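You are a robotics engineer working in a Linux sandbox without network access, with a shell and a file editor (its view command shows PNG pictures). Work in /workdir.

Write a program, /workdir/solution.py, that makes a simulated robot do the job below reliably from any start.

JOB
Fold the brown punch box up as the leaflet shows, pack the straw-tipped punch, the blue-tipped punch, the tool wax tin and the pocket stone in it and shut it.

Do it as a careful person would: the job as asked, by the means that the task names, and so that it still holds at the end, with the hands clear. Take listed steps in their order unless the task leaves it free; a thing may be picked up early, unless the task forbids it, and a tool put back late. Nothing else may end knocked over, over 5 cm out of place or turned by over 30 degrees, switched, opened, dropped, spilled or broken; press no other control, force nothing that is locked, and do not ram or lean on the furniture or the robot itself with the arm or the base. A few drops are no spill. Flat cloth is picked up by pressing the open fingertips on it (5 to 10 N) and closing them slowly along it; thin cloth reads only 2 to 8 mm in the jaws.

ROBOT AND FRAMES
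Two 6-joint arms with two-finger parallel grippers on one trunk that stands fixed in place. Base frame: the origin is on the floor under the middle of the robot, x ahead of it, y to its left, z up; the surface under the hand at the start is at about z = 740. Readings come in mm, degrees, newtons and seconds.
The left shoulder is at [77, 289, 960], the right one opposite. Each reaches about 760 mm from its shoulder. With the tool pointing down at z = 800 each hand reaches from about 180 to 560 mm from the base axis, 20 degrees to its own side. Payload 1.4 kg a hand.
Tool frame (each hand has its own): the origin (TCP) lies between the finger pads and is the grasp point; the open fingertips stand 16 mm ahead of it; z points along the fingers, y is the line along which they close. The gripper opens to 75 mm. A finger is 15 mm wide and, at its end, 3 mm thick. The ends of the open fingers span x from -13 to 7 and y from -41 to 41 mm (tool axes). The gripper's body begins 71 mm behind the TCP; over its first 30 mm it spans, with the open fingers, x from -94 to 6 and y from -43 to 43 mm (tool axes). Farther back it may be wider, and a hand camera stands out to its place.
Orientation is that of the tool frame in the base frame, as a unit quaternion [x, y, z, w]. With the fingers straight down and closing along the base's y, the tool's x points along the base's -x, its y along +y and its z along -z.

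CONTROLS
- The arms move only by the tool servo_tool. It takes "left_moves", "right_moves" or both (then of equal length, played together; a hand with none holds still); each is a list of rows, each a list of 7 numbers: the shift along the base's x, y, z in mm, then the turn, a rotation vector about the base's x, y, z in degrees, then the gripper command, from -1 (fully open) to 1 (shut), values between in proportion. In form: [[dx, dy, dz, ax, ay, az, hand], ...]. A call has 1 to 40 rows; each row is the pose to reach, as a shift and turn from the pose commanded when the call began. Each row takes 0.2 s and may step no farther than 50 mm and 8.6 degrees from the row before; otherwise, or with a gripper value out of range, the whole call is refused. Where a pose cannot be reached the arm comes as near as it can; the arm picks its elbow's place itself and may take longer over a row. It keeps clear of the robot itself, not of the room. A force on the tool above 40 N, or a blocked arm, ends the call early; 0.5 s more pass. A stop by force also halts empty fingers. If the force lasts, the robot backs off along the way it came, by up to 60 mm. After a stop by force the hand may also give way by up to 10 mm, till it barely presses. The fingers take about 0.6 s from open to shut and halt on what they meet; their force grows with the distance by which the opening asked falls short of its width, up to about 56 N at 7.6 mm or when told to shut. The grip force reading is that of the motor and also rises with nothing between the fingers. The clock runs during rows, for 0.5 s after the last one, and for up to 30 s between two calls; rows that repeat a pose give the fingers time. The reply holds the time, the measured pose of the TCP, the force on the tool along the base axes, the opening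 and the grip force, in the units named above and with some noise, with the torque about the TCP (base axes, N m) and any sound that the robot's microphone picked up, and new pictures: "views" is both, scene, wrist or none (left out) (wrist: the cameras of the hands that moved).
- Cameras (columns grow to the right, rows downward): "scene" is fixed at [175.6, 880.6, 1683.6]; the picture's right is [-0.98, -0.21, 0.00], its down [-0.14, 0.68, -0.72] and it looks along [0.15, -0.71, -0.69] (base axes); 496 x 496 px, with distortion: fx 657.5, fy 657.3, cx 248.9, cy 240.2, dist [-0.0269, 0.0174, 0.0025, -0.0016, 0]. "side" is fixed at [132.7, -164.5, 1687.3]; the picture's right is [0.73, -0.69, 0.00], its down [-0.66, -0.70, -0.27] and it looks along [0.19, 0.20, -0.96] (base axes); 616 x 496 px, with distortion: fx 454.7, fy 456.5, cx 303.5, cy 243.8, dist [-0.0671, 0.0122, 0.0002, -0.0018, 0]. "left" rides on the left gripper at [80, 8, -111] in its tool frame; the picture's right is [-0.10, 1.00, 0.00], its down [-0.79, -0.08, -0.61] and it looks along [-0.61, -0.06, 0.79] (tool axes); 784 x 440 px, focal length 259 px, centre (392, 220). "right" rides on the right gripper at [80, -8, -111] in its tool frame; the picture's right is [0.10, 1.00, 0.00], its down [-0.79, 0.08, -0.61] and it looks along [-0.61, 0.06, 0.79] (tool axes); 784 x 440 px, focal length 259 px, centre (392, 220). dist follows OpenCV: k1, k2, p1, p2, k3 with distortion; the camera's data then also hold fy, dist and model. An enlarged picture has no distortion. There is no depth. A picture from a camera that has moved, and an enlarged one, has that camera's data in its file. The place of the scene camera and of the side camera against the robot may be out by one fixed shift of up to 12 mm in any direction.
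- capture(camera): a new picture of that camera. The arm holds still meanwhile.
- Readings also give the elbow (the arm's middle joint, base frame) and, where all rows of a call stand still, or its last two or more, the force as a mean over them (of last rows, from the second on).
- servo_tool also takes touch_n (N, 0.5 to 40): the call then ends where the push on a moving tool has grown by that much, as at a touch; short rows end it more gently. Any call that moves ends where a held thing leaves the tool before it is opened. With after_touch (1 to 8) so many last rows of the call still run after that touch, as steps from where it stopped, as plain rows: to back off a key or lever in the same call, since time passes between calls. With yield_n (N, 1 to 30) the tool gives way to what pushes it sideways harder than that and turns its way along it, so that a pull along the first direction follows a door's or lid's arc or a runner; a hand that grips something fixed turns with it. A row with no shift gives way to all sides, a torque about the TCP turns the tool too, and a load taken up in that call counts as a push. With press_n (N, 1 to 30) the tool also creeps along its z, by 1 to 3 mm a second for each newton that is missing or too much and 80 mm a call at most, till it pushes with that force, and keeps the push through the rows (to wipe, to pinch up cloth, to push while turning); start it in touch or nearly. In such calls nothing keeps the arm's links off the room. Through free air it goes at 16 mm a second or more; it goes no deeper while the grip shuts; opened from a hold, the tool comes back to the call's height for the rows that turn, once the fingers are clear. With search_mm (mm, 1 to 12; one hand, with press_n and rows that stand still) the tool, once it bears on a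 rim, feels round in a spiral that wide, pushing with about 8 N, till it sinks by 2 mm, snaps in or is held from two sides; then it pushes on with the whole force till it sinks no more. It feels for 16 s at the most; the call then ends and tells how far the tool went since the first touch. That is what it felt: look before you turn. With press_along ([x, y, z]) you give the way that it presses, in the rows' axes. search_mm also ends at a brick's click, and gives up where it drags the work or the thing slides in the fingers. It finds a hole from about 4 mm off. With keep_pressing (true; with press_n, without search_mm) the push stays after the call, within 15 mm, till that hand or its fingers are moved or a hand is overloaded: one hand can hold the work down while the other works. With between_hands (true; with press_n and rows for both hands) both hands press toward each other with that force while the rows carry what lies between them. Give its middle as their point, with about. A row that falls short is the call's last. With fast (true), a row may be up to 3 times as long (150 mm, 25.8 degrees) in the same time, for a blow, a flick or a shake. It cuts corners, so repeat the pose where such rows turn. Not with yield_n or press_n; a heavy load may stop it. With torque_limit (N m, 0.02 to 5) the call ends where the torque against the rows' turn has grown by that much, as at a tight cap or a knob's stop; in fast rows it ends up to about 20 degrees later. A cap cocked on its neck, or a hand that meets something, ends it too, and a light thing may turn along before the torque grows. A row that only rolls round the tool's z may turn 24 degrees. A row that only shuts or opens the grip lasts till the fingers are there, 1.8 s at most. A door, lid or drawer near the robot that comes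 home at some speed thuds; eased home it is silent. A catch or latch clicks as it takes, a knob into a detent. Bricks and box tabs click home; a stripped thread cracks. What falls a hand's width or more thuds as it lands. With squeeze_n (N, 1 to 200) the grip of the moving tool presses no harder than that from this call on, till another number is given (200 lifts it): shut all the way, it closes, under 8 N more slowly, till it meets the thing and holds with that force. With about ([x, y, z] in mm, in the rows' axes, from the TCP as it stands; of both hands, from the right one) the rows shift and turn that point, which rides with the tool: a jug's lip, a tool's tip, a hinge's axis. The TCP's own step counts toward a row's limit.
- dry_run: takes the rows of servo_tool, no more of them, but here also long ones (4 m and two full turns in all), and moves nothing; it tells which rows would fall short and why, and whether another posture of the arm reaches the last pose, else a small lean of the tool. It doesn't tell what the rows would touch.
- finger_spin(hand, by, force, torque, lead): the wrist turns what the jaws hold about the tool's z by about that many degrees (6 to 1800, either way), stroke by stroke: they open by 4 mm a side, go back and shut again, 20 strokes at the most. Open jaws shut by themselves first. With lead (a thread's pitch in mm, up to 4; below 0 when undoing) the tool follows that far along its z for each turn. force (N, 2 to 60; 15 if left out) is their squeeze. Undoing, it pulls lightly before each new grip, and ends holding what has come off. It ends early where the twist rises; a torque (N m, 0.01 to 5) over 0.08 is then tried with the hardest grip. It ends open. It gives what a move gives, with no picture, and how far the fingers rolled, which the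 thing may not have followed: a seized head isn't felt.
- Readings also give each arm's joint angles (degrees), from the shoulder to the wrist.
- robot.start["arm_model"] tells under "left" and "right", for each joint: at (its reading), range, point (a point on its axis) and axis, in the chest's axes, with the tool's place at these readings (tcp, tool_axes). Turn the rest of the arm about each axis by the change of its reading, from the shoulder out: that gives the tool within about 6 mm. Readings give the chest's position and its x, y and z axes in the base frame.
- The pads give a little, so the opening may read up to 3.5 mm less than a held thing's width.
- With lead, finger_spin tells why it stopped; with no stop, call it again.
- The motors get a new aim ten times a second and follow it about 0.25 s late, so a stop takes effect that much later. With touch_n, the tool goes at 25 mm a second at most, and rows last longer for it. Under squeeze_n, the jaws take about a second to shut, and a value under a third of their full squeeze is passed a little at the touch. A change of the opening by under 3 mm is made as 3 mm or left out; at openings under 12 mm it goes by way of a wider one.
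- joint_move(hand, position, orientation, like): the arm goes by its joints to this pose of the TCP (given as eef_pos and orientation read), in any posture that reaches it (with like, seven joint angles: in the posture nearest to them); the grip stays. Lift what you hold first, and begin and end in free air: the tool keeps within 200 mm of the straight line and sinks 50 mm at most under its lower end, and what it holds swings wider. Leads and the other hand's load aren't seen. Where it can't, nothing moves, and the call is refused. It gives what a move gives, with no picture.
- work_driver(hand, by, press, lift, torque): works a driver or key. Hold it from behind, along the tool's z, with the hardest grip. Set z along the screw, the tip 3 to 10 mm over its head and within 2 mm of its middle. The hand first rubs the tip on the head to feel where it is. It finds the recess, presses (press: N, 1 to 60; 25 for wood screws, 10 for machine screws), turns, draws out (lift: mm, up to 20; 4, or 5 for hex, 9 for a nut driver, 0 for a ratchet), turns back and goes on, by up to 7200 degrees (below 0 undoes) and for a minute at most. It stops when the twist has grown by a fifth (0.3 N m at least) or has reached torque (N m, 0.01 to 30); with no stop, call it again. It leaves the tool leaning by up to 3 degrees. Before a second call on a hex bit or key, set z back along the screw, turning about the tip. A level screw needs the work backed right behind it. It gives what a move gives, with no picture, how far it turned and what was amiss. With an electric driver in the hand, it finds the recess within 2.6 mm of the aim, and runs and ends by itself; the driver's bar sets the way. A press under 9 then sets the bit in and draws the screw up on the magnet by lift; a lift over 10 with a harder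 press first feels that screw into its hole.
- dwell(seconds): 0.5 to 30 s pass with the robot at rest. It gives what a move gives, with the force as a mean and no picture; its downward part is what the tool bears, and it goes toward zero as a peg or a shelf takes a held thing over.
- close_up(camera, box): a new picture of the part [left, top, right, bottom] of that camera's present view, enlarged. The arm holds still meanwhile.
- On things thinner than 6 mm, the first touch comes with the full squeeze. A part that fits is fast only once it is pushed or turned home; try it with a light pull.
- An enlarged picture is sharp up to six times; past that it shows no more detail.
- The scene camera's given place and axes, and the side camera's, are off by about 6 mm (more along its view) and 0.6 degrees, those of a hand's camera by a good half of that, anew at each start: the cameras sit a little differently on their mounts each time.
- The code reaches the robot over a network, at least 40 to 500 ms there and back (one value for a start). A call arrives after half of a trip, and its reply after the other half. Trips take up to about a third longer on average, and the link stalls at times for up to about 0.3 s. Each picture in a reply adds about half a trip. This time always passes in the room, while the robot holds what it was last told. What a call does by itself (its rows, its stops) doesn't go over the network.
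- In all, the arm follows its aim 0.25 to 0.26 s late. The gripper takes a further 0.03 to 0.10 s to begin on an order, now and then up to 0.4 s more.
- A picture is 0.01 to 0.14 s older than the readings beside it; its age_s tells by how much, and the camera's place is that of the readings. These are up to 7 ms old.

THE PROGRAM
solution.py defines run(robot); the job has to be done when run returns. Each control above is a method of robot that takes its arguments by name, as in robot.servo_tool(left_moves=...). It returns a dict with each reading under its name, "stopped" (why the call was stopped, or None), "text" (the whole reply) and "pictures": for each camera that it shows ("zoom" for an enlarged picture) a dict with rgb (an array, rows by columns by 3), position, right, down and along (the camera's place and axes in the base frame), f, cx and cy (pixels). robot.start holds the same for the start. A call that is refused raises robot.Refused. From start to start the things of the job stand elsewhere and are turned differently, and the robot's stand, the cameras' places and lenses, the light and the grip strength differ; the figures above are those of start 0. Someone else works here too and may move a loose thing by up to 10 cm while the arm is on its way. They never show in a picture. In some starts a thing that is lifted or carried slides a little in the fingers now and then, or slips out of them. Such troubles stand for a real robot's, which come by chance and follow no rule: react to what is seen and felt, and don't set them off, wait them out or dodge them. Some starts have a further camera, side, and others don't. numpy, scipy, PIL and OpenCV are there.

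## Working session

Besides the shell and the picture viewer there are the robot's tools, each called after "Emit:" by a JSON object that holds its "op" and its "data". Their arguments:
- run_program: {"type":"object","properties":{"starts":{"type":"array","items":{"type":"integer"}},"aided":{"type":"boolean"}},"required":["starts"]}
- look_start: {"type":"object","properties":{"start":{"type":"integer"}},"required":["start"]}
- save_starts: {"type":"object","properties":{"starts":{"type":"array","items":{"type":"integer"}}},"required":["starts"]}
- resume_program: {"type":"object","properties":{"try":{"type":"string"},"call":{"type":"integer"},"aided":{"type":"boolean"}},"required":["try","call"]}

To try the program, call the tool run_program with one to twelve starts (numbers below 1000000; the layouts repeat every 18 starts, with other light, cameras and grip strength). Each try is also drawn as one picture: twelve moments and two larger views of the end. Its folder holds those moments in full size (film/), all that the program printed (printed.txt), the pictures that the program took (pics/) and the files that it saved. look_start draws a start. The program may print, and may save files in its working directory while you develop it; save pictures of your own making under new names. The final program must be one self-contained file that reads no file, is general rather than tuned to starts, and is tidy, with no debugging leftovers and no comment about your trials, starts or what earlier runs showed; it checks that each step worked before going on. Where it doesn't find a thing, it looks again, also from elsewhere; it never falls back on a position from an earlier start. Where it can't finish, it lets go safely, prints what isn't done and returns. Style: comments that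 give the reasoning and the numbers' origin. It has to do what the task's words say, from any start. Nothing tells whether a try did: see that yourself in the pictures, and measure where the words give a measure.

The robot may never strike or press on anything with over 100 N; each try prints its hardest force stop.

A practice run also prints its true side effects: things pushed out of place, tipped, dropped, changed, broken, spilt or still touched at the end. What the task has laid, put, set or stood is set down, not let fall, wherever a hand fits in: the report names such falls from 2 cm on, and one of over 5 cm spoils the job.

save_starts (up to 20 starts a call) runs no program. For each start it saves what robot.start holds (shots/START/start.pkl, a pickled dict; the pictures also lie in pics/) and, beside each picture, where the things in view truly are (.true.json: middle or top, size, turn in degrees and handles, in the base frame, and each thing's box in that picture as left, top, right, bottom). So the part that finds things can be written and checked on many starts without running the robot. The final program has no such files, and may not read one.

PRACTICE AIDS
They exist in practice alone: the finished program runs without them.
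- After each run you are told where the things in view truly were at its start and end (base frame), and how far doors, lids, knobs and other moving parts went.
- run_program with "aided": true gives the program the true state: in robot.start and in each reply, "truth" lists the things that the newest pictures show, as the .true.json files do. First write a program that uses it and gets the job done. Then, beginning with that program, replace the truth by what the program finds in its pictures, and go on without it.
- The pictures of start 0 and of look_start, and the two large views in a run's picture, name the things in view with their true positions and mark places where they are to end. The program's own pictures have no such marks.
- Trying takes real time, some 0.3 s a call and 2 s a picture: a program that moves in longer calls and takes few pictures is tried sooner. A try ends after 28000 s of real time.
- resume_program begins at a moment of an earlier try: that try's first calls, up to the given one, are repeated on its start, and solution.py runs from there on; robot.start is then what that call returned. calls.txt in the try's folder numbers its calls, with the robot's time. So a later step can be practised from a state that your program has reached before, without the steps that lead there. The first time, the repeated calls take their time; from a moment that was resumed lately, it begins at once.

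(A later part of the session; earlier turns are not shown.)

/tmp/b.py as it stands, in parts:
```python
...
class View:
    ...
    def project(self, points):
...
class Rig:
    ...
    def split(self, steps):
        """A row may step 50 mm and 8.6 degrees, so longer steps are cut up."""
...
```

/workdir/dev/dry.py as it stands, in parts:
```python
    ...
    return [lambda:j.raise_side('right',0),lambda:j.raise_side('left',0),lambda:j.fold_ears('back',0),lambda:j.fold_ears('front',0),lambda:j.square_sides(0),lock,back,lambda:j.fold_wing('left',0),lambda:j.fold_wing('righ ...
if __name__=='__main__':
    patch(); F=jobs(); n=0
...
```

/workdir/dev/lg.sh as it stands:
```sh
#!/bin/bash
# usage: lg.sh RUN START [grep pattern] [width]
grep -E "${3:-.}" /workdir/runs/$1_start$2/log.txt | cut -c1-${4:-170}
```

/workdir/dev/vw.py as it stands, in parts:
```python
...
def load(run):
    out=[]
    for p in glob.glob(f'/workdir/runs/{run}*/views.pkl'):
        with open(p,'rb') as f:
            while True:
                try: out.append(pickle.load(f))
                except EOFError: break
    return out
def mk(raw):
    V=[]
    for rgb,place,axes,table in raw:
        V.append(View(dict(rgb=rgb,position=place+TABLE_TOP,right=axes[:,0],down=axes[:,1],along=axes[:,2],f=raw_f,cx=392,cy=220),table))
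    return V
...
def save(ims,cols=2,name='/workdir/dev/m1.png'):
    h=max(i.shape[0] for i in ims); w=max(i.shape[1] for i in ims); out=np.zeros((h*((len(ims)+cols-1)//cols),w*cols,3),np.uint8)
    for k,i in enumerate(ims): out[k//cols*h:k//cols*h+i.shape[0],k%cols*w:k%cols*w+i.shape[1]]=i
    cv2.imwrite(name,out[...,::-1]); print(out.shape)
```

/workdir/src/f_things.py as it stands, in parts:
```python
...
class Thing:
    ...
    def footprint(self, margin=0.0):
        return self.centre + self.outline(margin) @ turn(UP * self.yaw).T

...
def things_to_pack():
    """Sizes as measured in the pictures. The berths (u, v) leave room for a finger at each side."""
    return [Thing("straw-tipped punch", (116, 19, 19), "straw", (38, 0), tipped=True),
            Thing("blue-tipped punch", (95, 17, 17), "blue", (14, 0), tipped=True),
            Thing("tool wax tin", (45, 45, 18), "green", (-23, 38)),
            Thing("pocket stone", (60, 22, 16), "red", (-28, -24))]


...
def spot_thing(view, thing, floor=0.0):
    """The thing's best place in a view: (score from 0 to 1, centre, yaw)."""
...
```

```bash
cd /workdir; cat src/c_view.py; cat dev/t14.py
```

```text
from b_box import *
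# ----------------------------------------------------------------------------------------------
# Seeing. Colours are log ratios, which do not depend on brightness. In every camera the card is
# about 0.055 redder (log R/G) than the table, and grey things are about 0.3 less warm (log R/B).
# ----------------------------------------------------------------------------------------------
CARD_HUE = 0.055


def log_colours(rgb, blur):
    logs = np.log(cv2.GaussianBlur(rgb.astype(np.float32), (0, 0), blur) + 4)
    return logs[..., 0] - logs[..., 1], logs[..., 0] - logs[..., 2], logs.mean(2)


def disc(radius):
    return cv2.getStructuringElement(cv2.MORPH_ELLIPSE, (2 * radius + 1,) * 2)


def lookup(image, px, outside=0.0):
    """The image's values at pixel positions of any shape (..., 2)."""
    flat = (px.reshape(-1, 2) - 0.5).astype(np.float32)
    padded = np.resize(flat, (len(flat) // 1000 + 1, 1000, 2))
    values = cv2.remap(image, padded, None, cv2.INTER_LINEAR, borderValue=outside)
    return values.ravel()[:len(flat)].reshape(px.shape[:-1])


class View:
    """A picture with its camera's place and its colour maps, which count from the table's colour."""

    def __init__(self, picture, table=None):
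        self.rgb = picture["rgb"]
        self.place = picture["position"] - TABLE_TOP
        self.axes = np.array([picture[k] for k in ("right", "down", "along")]).T
        self.focal = np.array([picture["f"], picture.get("fy", picture["f"])])
        self.middle = np.array([picture["cx"], picture["cy"]])
        self.distortion = picture.get("dist")
        colours = log_colours(self.rgb, 1.3)
        self.table = self.table_colour(colours) if table is None else table
        self.red, self.warm = colours[0] - self.table[0], colours[1] - self.table[1]
        self.light = log_colours(self.rgb, 0.6)[2]
        self.shade = colours[2] - np.percentile(colours[2], 85)
        # Card in deep shadow turns redder, so what is dark without being red is not card.
        foreign = (self.warm < -0.17) | (self.red > 0.38) | ((self.shade < -1) & (self.red < CARD_HUE))
        foreign = cv2.morphologyEx(foreign.astype(np.uint8), cv2.MORPH_OPEN, disc(2))
        self.clear = 1 - cv2.dilate(foreign, disc(2)).astype(np.float32)

    def table_colour(self, colours):
        """Most of the work area is table or card, both bright and warm; the table is the less red."""
        area = np.array([(x, y, 0.0) for x in range(270, 600, 6) for y in range(-360, 300, 6)])
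        red, warm, light = (lookup(c, self.project(area), np.nan) for c in colours)
        bright = light > np.nanpercentile(light, 80) - 0.5
        wood = bright & (warm > np.percentile(warm[bright], 70) - 0.17)
        return np.percentile(red[wood], 30), np.percentile(warm[wood], 30)

    def project(self, points):
        local = (points - self.place) @ self.axes
        depth = np.maximum(local[..., 2], 1.0)
        x, y = local[..., 0] / depth, local[..., 1] / depth
        if self.distortion is not None:
            k1, k2, p1, p2, _ = self.distortion
            r2 = np.minimum(x * x + y * y, 1.0)
            gain = 1 + k1 * r2 + k2 * r2 * r2
            x, y = (x * gain + 2 * p1 * x * y + p2 * (r2 + 2 * x * x),
                    y * gain + 2 * p2 * x * y + p1 * (r2 + 2 * y * y))
        return np.stack([x, y], -1) * self.focal + self.middle

    def nudge(self, change, pivot):
        """Moves the camera: three shifts, then three turns about `pivot`."""
        R = turn(change[3:])
        self.place = pivot + R @ (self.place - pivot) + change[:3]
        self.axes = R @ self.axes


def card_hits(frames, eye, points):
    """For each panel and point: how far beyond the point the line of sight meets the panel
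    (below 0 where the panel hides the point), and NaN where it misses it."""
    R, t = frames
    start = np.einsum("kji,kj->ki", R, eye - t)[:, None]
    ray = (points - eye) @ R
    reach = -start[..., 2] / np.where(abs(ray[..., 2]) < 1e-6, 1e-6, ray[..., 2])
    on_card = panel_under(start[..., :2] + reach[..., None] * ray[..., :2]) == np.arange(len(R))[:, None]
    return np.where(on_card & (reach > 0), (reach - 1) * np.linalg.norm(points - eye, axis=1), np.nan)


class Edges:
    """The edges of a box as a view should show them. Two things mark an edge: the step of hue
    where card ends against the table, and the dark band of flutes where a cut faces the camera."""

    def __init__(self, view, box, panels):
        self.view = view
        frames = box.frames()
        chosen = np.isin(EDGE_PANEL, [NAMES.index(name) for name in panels])
        panel = EDGE_PANEL[chosen]
        R = frames[0][panel]
        place = np.einsum("nij,nj->ni", R, EDGE_PLACE[chosen]) + frames[1][panel]
        out = np.einsum("nij,nj->ni", R, EDGE_OUT[chosen])
        along = np.cross(R[:, :, 2], out)
        to_eye = unit(view.place - place)
        across = unit(np.cross(along, to_eye))
        across *= np.where((across * out).sum(1) < 0, -1, 1)[:, None]
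        px = view.project(place)
        sideways = view.project(place + across) - px
        tangent = view.project(place + along) - px
        stretch = unit(tangent) * np.maximum(3, 3.2 * np.linalg.norm(tangent, axis=1, keepdims=True))
        normal = unit(tangent)[:, ::-1] * [-1, 1]
        scale = (sideways * normal).sum(1)
        normal, scale = normal * np.sign(scale)[:, None], abs(scale)
        width = np.where(EDGE_CUT[chosen], abs((R[:, :, 2] * across).sum(1)), 1) * CARD * scale
        hits = card_hits(frames, view.place, place)
        hits[panel, np.arange(len(panel))] = np.nan
        seen = ~(hits < -3).any(0) & (abs((along * to_eye).sum(1)) < 0.95)
        seen &= ((px > 3) & (px < np.array(view.light.shape[::-1]) - 3)).all(1)
        beyond = place + across * ((width / 2 + 3.5) / np.maximum(scale, 1e-3))[:, None]
        rim = np.isnan(card_hits(frames, view.place, beyond)).all(0)
        rim &= abs((out * across).sum(1)) > 0.15
        band = EDGE_CUT[chosen] & ((out * to_eye).sum(1) > 0) & (width > 1.0)
        keep = seen & (rim | band)
        self.panel, self.place, self.across = panel[keep], place[keep], across[keep]
        self.px, self.stretch, self.normal = px[keep], stretch[keep], normal[keep]
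        self.width, self.rim, self.band = width[keep], rim[keep], band[keep]

    def evidence(self, offsets):
        """For each edge point and each offset across the edge (px): the strength of the edge
        there (1 is a clear one), and whether the picture is free of other things there."""
        def read(image, across, lengths=np.linspace(-1, 1, 6)):
            px = self.px[:, None] + (offsets + across[:, None])[..., None] * self.normal[:, None]
            return lookup(image, px + np.multiply.outer(lengths, self.stretch)[:, :, None])

        view, half = self.view, self.width / 2
        free = np.minimum(read(view.clear, half + 2.5, [0.0]), read(view.clear, -half - 2.5, [0.0]))[0] > 0.5
        within, beyond = read(view.red, half - 2).mean(0) / CARD_HUE, read(view.red, half + 2).mean(0) / CARD_HUE
        hue = (within - beyond) / 0.8 * np.clip(2.6 - 1.8 * beyond, 0, 1)
        inside = (read(view.light, half * 0.4) + read(view.light, -half * 0.4)) / 2
        sides = np.array([read(view.light, half + 1.2), read(view.light, -half - 1.2)])
        level = sides.mean(1)
        dark = (level.min(0) + 0.3 * np.minimum(np.ptp(level, axis=0), 0.25) - inside.mean(0)) / 0.2
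        fluted = (inside.std(0) - sides.std(1).mean(0)) / 0.1
        band = np.maximum(dark, 0.15 * dark) + fluted + 0.3 * np.clip(hue, -1, 1) * self.rim[:, None]
        return np.where(self.band[:, None], band, hue) * free, free

    def support(self):
        """For each edge point: 1 where the picture bears it out, -1 where not, 0 where hidden."""
        strength, free = self.evidence(np.arange(-1.5, 1.6, 0.75))
        return np.clip(2.5 * strength.max(1) - 1.4, -1, 1) * free[:, 2]


def search_box(view, box, panels, reach, spacing, yaws):
    """The best place within `reach` on a grid: card hue just inside the outline, table outside."""
    edges = Edges(view, box, panels)
    if not any(box.angles.values()):
        rim = EDGE_CUT & (panel_under((EDGE_PLACE + 8 * EDGE_OUT)[:, :2]) < 0)
        place, across = EDGE_PLACE[rim], EDGE_OUT[rim]
    else:
        R = turn(UP * box.yaw)
        place, across = (edges.place[edges.rim] - box.centre) @ R, edges.across[edges.rim] @ R
    every = max(1, len(place) // 110)
    pairs = place[::every] + np.array([-1, 1])[:, None, None] * across[::every] * max(3, spacing * 0.8)
    hue = np.where(view.clear > 0.5, np.clip(view.red / CARD_HUE, 0, 1), np.nan).astype(np.float32)
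    steps = np.arange(-reach, reach + 0.1, spacing)
    centres = box.centre + np.array([(x, y, 0) for x in steps for y in steps])
    best = (-np.inf, box)
    for yaw in box.yaw + np.asarray(yaws):
        px = view.project(centres[:, None, None] + pairs @ turn(UP * yaw).T)
        values = lookup(hue, px, np.nan)
        scores = np.nan_to_num(values[:, 0] - values[:, 1] - 0.2).sum(1)
        if scores.max() > best[0]:
            best = (scores.max(), Box(centres[scores.argmax()], wrap(yaw), box.angles))
    return best[1]


def edge_misses(view, box, panels, radius, pivot):
    """How far (px) each edge in the picture lies from the model's, how far that can be trusted,
    and how it changes with the camera's place (6), the box's (3) and each crease's angle."""
    edges = Edges(view, box, panels)
    offsets = np.arange(-radius, radius + 0.1, 0.5)
    strength, _ = edges.evidence(offsets)
    ranked = np.tanh(strength / 1.5) * (1 - 0.25 * (offsets / radius) ** 2)
    peak, rows = ranked.argmax(1), np.arange(len(strength))
    inner = np.clip(peak, 1, len(offsets) - 2)
    a, b, c = (strength[rows, inner + i] for i in (-1, 0, 1))
    miss = offsets[inner] + 0.5 * np.clip(0.5 * (a - c) / np.minimum(a - 2 * b + c, -1e-6), -1, 1)
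    trust = np.clip(2 * b - 0.8, 0, 1) * (peak == inner) * np.where(edges.band, 1, 0.6)
    pull = np.stack([((view.project(edges.place + e * 0.1) - edges.px) * edges.normal).sum(1) * 10
                     for e in np.eye(3)], 1)

    def twist(about):
        return np.radians(np.cross(edges.place - about, pull))

    columns = [-pull, -twist(pivot), pull[:, :2], twist(box.centre)[:, 2:]]
    for k, name in enumerate(NAMES[1:], 1):
        crease, into = box.crease(name)
        axis = np.cross(into, box.inward(PANELS[name][0]))
        columns.append((twist(crease) @ axis * CARRIES[edges.panel, k])[:, None])
    return miss, trust, np.hstack(columns)


def fit_box(views, box, camera_play, box_play, angle_play, panels=NAMES, radii=(9, 6, 4, 3, 2, 2)):
    """Draws the model's edges onto the pictures', by moving the cameras, the box and the creases,
    each held back by its play (one standard deviation; mm and degrees). Returns the box and the
    information that the edges give about the cameras' places and then the box's numbers."""
    shared = 6 * len(views)
    plays = np.r_[np.tile(np.repeat(camera_play, 3), len(views)), box_play[0], box_play,
                  [angle_play.get(name, 0) for name in NAMES[1:]]]
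    prior = np.diag(1 / np.maximum(plays, 1e-3) ** 2)
    total, pivot = np.zeros(len(plays)), box.centre
    for radius in radii:
        miss, trust, slopes = zip(*(edge_misses(view, box, panels, radius, pivot) for view in views))
        miss, trust = np.concatenate(miss), np.concatenate(trust)
        J = np.hstack([block_diag(*(s[:, :6] for s in slopes)), np.vstack(slopes)[:, 6:]])
        step = np.zeros(len(plays))
        for scale in np.geomspace(radius, max(0.8, radius / 4), 6):
            # Neighbouring points share their errors, hence the low weight for each.
            weight = trust / (1 + ((miss - J @ step) / scale) ** 2) ** 2 / (1.5 * scale ** 2)
            information = J.T @ (J * weight[:, None])
            step = np.linalg.solve(information + prior, J.T @ (weight * miss) - prior @ total)
        total += step
        for view, change in zip(views, step[:shared].reshape(-1, 6)):
            view.nudge(change, pivot)
        x, y, yaw, *bends = step[shared:]
        angles = {name: box.angles[name] + bend for name, bend in zip(NAMES[1:], bends) if name in angle_play}
        box = Box(box.centre + vec(x, y), wrap(box.yaw + yaw), {**box.angles, **angles})
    return box, information


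def agreement(views, box, panels=NAMES):
    """How many edge points the pictures bear out, and their share of those in sight."""
    support = np.concatenate([Edges(view, box, panels).support() for view in views])
    return (support > 0).sum(), (support > 0).sum() / max(1, (support != 0).sum())


def scan_creases(views, box, scans):
    """The box with each crease of `scans` at the angle in its range that the pictures bear out
    best. A panel carries those beyond it, so the scan starts both from what is expected and from
    the low ends."""
    def rating(trial, names):
        panels = [panel for panel in NAMES if set(names) & set(lineage(panel))]
        return sum(np.maximum(Edges(view, trial, panels).support(), -0.3).sum() for view in views)

    results = []
    for trial in (box, box.bent({name: low for name, (low, _) in scans.items()})):
        for name, (low, high) in scans.items():
            trial = max((trial.bent({name: angle}) for angle in np.arange(low, high + 1, 2.5)), key=partial(rating, names=[name]))
        results.append(trial)
    return max(results, key=partial(rating, names=scans))


def locate_box(views, box, scans, reach=0):
    """Measures the box, starting from its last known state. `scans` gives the range of each crease
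    that has just been worked. With `reach` it is first searched for that far around."""
    steady = [name for name in NAMES if not set(lineage(name)) & set(scans)]
    give = {name: 1.5 * len(views) for name in NAMES[1:] if box.angles[name] not in (0, LOCKED.get(name))}
    if reach:
        guesses = [search_box(view, box, steady, reach, 6, np.arange(-45, 46, 5)) for view in views]
        guesses = [fit_box(views, guess, (0, 0), (10, 4), {}, steady, (9, 6, 4))[0] for guess in guesses]
        box = max(guesses, key=lambda guess: agreement(views, guess, steady)[0])
    box = fit_box(views, box, (0.7, 0.15), (8, 3), give, steady, (9, 6, 4, 3))[0]
    box = scan_creases(views, box, scans) if scans else box
    return fit_box(views, box, (0.7, 0.15), (3, 1), {**give, **dict.fromkeys(scans, 3)}, radii=(4, 3, 2, 2))[0]


from vw import *
import time
from multiprocessing import Pool
R=[r for run in sys.argv[1:] for r in load(run)]
seen=set(); R=[r for r in R if not (hash(r[1][0][0][::9,::9].tobytes()) in seen or seen.add(hash(r[1][0][0][::9,::9].tobytes())))]
def one(k):
    n,raw,before,unsure,tr,who=R[k]; rng=np.random.default_rng(k)
    ang={m:(a+rng.normal()*3 if abs(a)>10 else 0) for m,a in tr.angles.items()}
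    for m in ('front wall','wall top','inner wall'):
        if tr.angles['inner wall']>90: ang[m]=tr.angles[m]
    b0=Box(tr.centre+vec(*rng.normal(size=2)*3),tr.yaw+rng.normal(),ang)
    sc={m:r for m,r in unsure.items() if m not in('front wall','wall top','inner wall')}
    V=mk(raw); b=locate_box(V,b0,sc); return len(V),wrap(b.place-tr.place),{m:b.angles[m]-tr.angles[m] for m in NAMES if abs(tr.angles[m])>10 or m in sc},agreement(V,b),sc,n,who
t=time.time()
with Pool(2) as p: O=p.map(one,range(len(R)))
print(len(R),time.time()-t)
for nv in (2,1):
    o=[x for x in O if x[0]==nv]; P=np.array([x[1] for x in o]); print(nv,'views',len(o),'pose',P.mean(0),P.std(0),'share %.2f min %.2f'%(np.mean([x[3][1] for x in o]),min(x[3][1] for x in o)))
    print('  ',' '.join(f"{short(m)}:{np.mean(e):+.1f}±{np.std(e):.1f}/{max(e,key=abs):.0f}" for m in NAMES for e in [[x[2][m] for x in o if m in x[2]]] if e))
for x in O:
    bad={short(m):round(e) for m,e in x[2].items() if abs(e)>(6 if x[0]==2 else 9)}
    if bad or x[3][1]<.65: print(x[5],x[6],x[1],bad,[short(m) for m in x[4]],'%.2f'%x[3][1])
```

```bash
cd /workdir; cat src/f_things.py; cat dev/vw.py; for s in 0 1 2 3 4 5 6 7 8 9 10 11; do dev/lg.sh 073 $s 'sight' 100; done | awk '{print $3,$4,$6,$7,$8}' | awk '{k=$1" "$2; sc=($3 ~ /True|False/)?$4:$3; a[k]=a[k]" "sc} END{for(k in a) print k,a[k]}' | sort
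```

```text
from e_cal import *
# ----------------------------------------------------------------------------------------------
# The things to pack, in the order of the job. Each is found by a colour of its own (the whole
# thing, or a punch's 25 mm tip) and checked against its outline, with table or card around it.
# ----------------------------------------------------------------------------------------------
class Thing:
    def __init__(self, name, size, colour, berth, tipped=False):
        self.name, self.colour, self.tipped = name, colour, tipped
        self.length, self.width, self.height = size
        self.berth = berth
        self.centre, self.yaw = ZERO, 0.0
        self.packed = False

    @property
    def round(self):
        return self.length == self.width

    def outline(self, margin=0.0, count=24):
        """Points around the thing at half its height, about its middle; a punch points along x."""
        ring = np.array([bearing(a) for a in np.arange(count) * 360 / count])
        if not self.round:
            ring /= abs(ring).max(1, keepdims=True)
        return ring * vec(self.length / 2 + margin, self.width / 2 + margin)

    def footprint(self, margin=0.0):
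        return self.centre + self.outline(margin) @ turn(UP * self.yaw).T

    def pattern(self):
        """(colour, points where it should show) for each part of the thing and its surroundings."""
        inside = np.vstack([self.outline(-3), self.outline(-3) * 0.6])
        if not self.tipped:
            return [(self.colour, inside), ("wood", self.outline(12))]
        tip = np.array([(self.length / 2 - back, y, 0) for back in (8, 12, 16) for y in (-1.5, 1.5)])
        return [(self.colour, tip), ("steel", inside[inside[:, 0] < self.length / 2 - 30]), ("wood", self.outline(12))]


def things_to_pack():
    """Sizes as measured in the pictures. The berths (u, v) leave room for a finger at each side."""
    return [Thing("straw-tipped punch", (116, 19, 19), "straw", (38, 0), tipped=True),
            Thing("blue-tipped punch", (95, 17, 17), "blue", (14, 0), tipped=True),
            Thing("tool wax tin", (45, 45, 18), "green", (-23, 38)),
            Thing("pocket stone", (60, 22, 16), "red", (-28, -24))]


def colour_map(view, colour):
    red, warm = view.red, view.warm
    mask = {
        "straw": lambda: (warm > 0.3) & (warm > 2.2 * red) & (view.shade > -1.2),
        "blue": lambda: warm < -0.62,
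        "green": lambda: (red < -0.25) & (red - warm < 0.12),
        "red": lambda: (red > 0.24) & (warm < 1.4 * red) & (view.shade > -1.5),
        "steel": lambda: (warm < -0.17) & (warm > -0.62),
        "wood": lambda: (abs(warm - 0.08) < 0.28) & (abs(red - 0.05) < 0.15) & (view.shade > -1.3),
    }[colour]().astype(np.uint8)
    # The white lettering on the tin counts as the tin.
    return cv2.morphologyEx(mask, cv2.MORPH_CLOSE, disc(4 if colour == "green" else 1)).astype(np.float32)


def spot_thing(view, thing, floor=0.0):
    """The thing's best place in a view: (score from 0 to 1, centre, yaw)."""
    height = floor + thing.height / 2
    plane = np.dstack([*np.meshgrid(np.arange(130, 790, 2.0), np.arange(-560, 520, 2.0)), np.full((540, 330), height)])
    pattern = [(colour_map(view, colour), points) for colour, points in thing.pattern()]
    patches = (lookup(pattern[0][0], view.project(plane)) > 0.5).astype(np.uint8)
    _, _, stats, middles = cv2.connectedComponentsWithStats(patches)
    area = 200 if thing.tipped else thing.length * thing.width
    anchor = pattern[0][1].mean(0)

    def rate(centres, yaw):
        R = turn(UP * yaw)
        return np.prod([lookup(image, view.project(centres[:, None] + points @ R.T)).mean(1) for image, points in pattern], 0)

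    best = (0.0, None, 0.0)
    for size, middle in zip(stats[1:, 4] * 4, middles[1:]):
        if 0.2 * area < size < 4 * area:
            here = plane[0, 0] + vec(*middle * 2)
            shifts = np.array([(x, y, 0) for x in range(-6, 7, 3) for y in range(-6, 7, 3)])
            for yaw in (0,) if thing.round else range(0, 360, 5):
                centres = here - turn(UP * yaw) @ anchor + shifts
                scores = rate(centres, yaw)
                if scores.max() > best[0]:
                    best = (scores.max(), centres[scores.argmax()], yaw)
    if best[0] < 0.3:
        return best

    # The silhouette's middle and long axis give the exact place.
    score, centre, yaw = best
    solid = np.max([image for image, _ in pattern[:-1]], 0)
    grid = np.array([(x, y, 0.0) for x in np.arange(-thing.length / 2 - 8, thing.length / 2 + 8.1)
                     for y in np.arange(-thing.width / 2 - 8, thing.width / 2 + 8.1)])
    for _ in range(2):
        R = turn(UP * yaw)
        points = grid[lookup(solid, view.project(centre + grid @ R.T)) > 0.5]
        middle = points.mean(0)
        axis = np.linalg.eigh(np.cov(points[:, :2].T))[1][:, 1]
        if thing.tipped:
            middle[0] = np.percentile(points[:, 0], [0.5, 99.7]).mean()
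        centre, yaw = centre + R @ middle, yaw + (0 if thing.round else wrap(heading(axis), 180))
    return score, centre, yaw


import sys,pickle,glob; sys.path[:0]=['/workdir/src','/workdir/dev']
from j_job import *
np.set_printoptions(suppress=True,linewidth=200,precision=1)
def short(n): return ''.join(w[0] for w in n.split())
def load(run):
    out=[]
    for p in glob.glob(f'/workdir/runs/{run}*/views.pkl'):
        with open(p,'rb') as f:
            while True:
                try: out.append(pickle.load(f))
                except EOFError: break
    return out
def mk(raw):
    V=[]
    for rgb,place,axes,table in raw:
        V.append(View(dict(rgb=rgb,position=place+TABLE_TOP,right=axes[:,0],down=axes[:,1],along=axes[:,2],f=raw_f,cx=392,cy=220),table))
    return V
raw_f=258.9
def draw(v,box,z=3,pad=15,pts=True):
    E=Edges(v,box,NAMES); s=E.support(); allp=np.vstack([v.project(o) for o in box.outlines()]); H,W=v.rgb.shape[:2]
    x0,y0=np.clip(allp.min(0)-pad,0,[W-50,H-50]).astype(int); x1,y1=np.clip(allp.max(0)+pad,[x0+50,y0+50],[W,H]).astype(int)
    im=cv2.resize(np.clip(v.rgb[y0:y1,x0:x1]*(200/np.percentile(v.rgb,97)),0,255).astype(np.uint8),None,fx=z,fy=z,interpolation=cv2.INTER_CUBIC)
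    if pts:
        for p,q,b in zip(E.px,s,E.band): cv2.circle(im,tuple(np.round((p-[x0,y0])*z).astype(int)),2,((0,255,0) if b else (0,255,255)) if q>0 else (255,0,0) if q<0 else (0,0,255),-1)
    return im
def save(ims,cols=2,name='/workdir/dev/m1.png'):
    h=max(i.shape[0] for i in ims); w=max(i.shape[1] for i in ims); out=np.zeros((h*((len(ims)+cols-1)//cols),w*cols,3),np.uint8)
    for k,i in enumerate(ims): out[k//cols*h:k//cols*h+i.shape[0],k%cols*w:k%cols*w+i.shape[1]]=i
    cv2.imwrite(name,out[...,::-1]); print(out.shape)
clear_bench blue-t  0.61 0.92 0.95 1.00 0.92 0.96 0.92 0.97 0.93 0.95 0.00 0.95
clear_bench pocket  1.00 1.00 1.00 1.00 1.00 1.00 1.00 1.00 1.00 1.00
clear_bench straw-  0.46 0.95 0.96 0.93 0.86 0.68 0.94 0.99 0.98 0.97
clear_bench tool  1.00 1.00 1.00 1.00 1.00 1.00 1.00 1.00 1.00
find blue-t  0.23 0.00 0.60 0.49 0.96 0.10 0.00 0.42 0.33 0.00 0.34 0.96 0.21 0.00 0.85 0.99 0.31 0.00 0.68 0.39 0.67 0.40
find pocket  0.93 1.00 1.00 1.00 0.94 1.00 1.00 1.00 1.00
find straw-  0.58 0.78 0.94 0.65 0.91 0.96 0.95 0.15 0.57 0.16 0.05 0.78 0.89
find tool  1.00 0.00 0.00 1.00 0.60 0.56 0.47 0.85 1.00 0.61 0.29 0.00 1.00 0.93
pack_thing blue-t  0.96 0.86 0.95 0.95 0.81 0.94 0.93 0.93 0.95
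pack_thing pocket  0.77 0.83 0.90 0.76 0.76 0.88 1.00 0.76 1.00
pack_thing straw-  0.93 0.89 0.97 0.87 0.89 0.95 0.93 0.94 0.97
pack_thing tool  0.70 0.88 0.82 0.83 0.73 0.83 0.74 0.83 0.78
pick blue-t  0.97 0.62 0.62 0.94 0.41 0.78 1.00 1.00 1.00 1.00 0.94 1.00 0.99 0.95 0.97 0.94 0.97 0.97 0.94 0.95 1.00 1.00 0.98 0.69 0.97 0.97
pick pocket  1.00 1.00 1.00 1.00 1.00 1.00 1.00 1.00 1.00 1.00 1.00 1.00 1.00 1.00 1.00 1.00 1.00 1.00 1.00 1.00 1.00
pick straw-  0.97 0.86 0.97 0.96 0.97 0.99 0.97 0.95 0.84 0.94 0.97 1.00 0.97 0.96 1.00 0.98 0.00 0.95 0.96 0.97
pick tool  1.00 1.00 1.00 1.00 1.00 1.00 1.00 1.00 1.00 1.00 1.00 1.00 1.00 1.00 1.00 1.00 1.00 1.00 1.00
```

```bash
cd /workdir; export OMP_NUM_THREADS=1; cat > dev/t20.py <<'F'
from vw import *
def loads(run):
    out=[]
    for p in sorted(glob.glob(f'/workdir/runs/{run}*/sights.pkl')):
        with open(p,'rb') as f:
            while True:
                try: out.append((p.split('/')[-2],)+pickle.load(f))
                except EOFError: break
    return out
if __name__=='__main__':
    TH={t.name:t for t in things_to_pack()}; ims=[]
    for run,n,raw,name,floor,tr in loads(sys.argv[1]):
        if tr is None or len(raw)>2 or raw[0][0].shape[1]!=784: continue
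        for v in mk(raw):
            th=TH[name]; c=np.array(tr['centre'])-TABLE_TOP; th.centre=c; th.yaw=tr['yaw']; px=v.project(th.footprint()); vis=((px>0)&(px<[784,440])).all()
            s,cen,yaw=spot_thing(v,th,floor); d=np.linalg.norm(cen-c) if cen is not None else 999
            if (d>25 and s>.3) or (vis and len(raw)==1 and s<.65):
                print(run,n,name[:6],'vis',vis,'%.2f'%s,'d %.0f'%d,cen)
                im=v.rgb.copy(); cv2.polylines(im,[px.astype(np.int32)],True,(0,255,0))
                if cen is not None: th.centre,th.yaw=cen,yaw; cv2.polylines(im,[v.project(th.footprint(4)).astype(np.int32)],True,(255,0,0))
                cv2.putText(im,f'{run} {n} {s:.2f}',(5,20),0,.7,(255,255,0),2); ims.append(cv2.resize(im,None,fx=.65,fy=.65,interpolation=cv2.INTER_AREA))
    save(ims[:12],3)
F
cd dev; python3 t20.py 073
```

```text
073_start0 73 straw- vis True 0.46 d 5 [515.4 275.2   9.5]
073_start0 91 blue-t vis True 0.61 d 5 [338.1 337.4   8.5]
073_start0 502 blue-t vis True 0.62 d 5 [338.4 336.7   8.5]
073_start0 505 blue-t vis True 0.62 d 5 [338.5 336.8   8.5]
073_start10 52 blue-t vis True 0.00 d 999 None
073_start10 465 straw- vis False 0.57 d 452 [668.6  17.    9.5]
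073_start10 537 blue-t vis True 0.39 d 197 [593.9 442.5   8.5]
073_start2 39 blue-t vis True 0.41 d 285 [648.1 383.5   8.5]
073_start2 507 blue-t vis True 0.40 d 148 [614.2 370.1   8.5]
073_start4 486 blue-t vis False 0.33 d 217 [551.3 444.7   8.5]
073_start4 496 blue-t vis False 0.33 d 216 [547.5 452.2   8.5]
(1144, 1530, 3)
```

View /workdir/dev/m1.png

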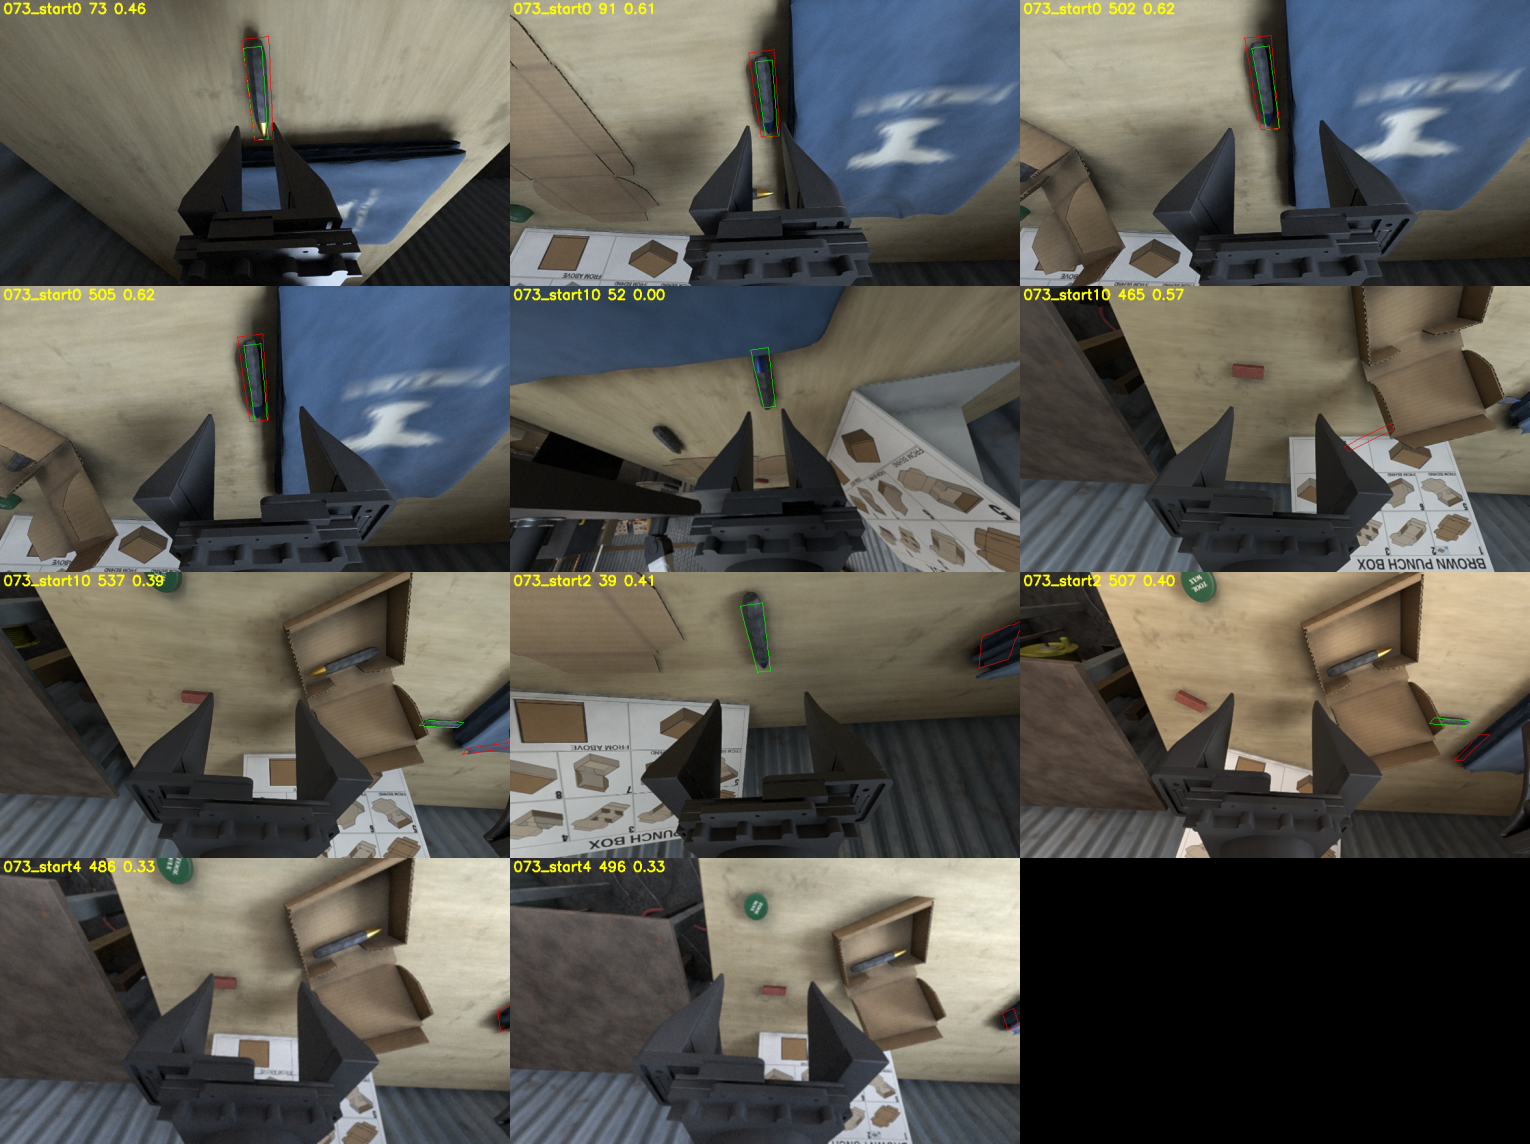

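```bash
cd /workdir; sed -n 68,82p runs/073_start1/calls.txt | cut -c1-200; ls runs/073_start1/ runs/073_start1/film; ls runs/073_start1/pics | grep png | sed -n 25,40p; cat runs/073_start1/printed.txt
```

```text
68 115.8 s servo_tool
69 116.8 s servo_tool
70 121.0 s servo_tool
71 122.0 s servo_tool
72 122.1 s capture
73 123.4 s servo_tool
74 124.8 s servo_tool
75 129.0 s servo_tool
76 130.0 s servo_tool
77 131.0 s servo_tool
78 132.6 s servo_tool
79 134.2 s servo_tool
80 136.6 s servo_tool
81 137.6 s servo_tool
82 137.7 s capture
runs/073_start1/:
calls.txt
film
film.png
log.txt
pics
printed.txt
sights.pkl
solution.py
views.pkl

runs/073_start1/film:
00_0s.png
01_39s.png
02_64s.png
03_87s.png
04_103s.png
05_129s.png
06_150s.png
07_191s.png
08_225s.png
09_280s.png
10_328s.png
11_389s.png
038_left.png
039_right.png
044_left.png
061_left.png
068_right.png
081_right.png
089_right.png
101_left.png
102_right.png
105_left.png
106_right.png
107_scene.png
108_side.png
112_left.png
126_left.png
130_left.png
FAILED Unfinished('moving the box') 273
```

```bash
cd /workdir/runs/073_start1; python3 -c "
import cv2,numpy as np
a=[cv2.imread(f) for f in ['pics/089_right.png','pics/102_right.png','film/04_103s.png','film/05_129s.png']]
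print([i.shape for i in a])
a=[cv2.resize(i,(int(i.shape[1]*380/i.shape[0]),380)) for i in a]
w=max(a[0].shape[1]+a[1].shape[1],a[2].shape[1]+a[3].shape[1]); o=np.zeros((760,w,3),np.uint8)
r=np.hstack(a[:2]); o[:380,:r.shape[1]]=r; r=np.hstack(a[2:]); o[380:,:r.shape[1]]=r
cv2.imwrite('/workdir/dev/m1.png',o)"
```

```text
[(440, 784, 3), (440, 784, 3), (400, 640, 3), (400, 640, 3)]
```

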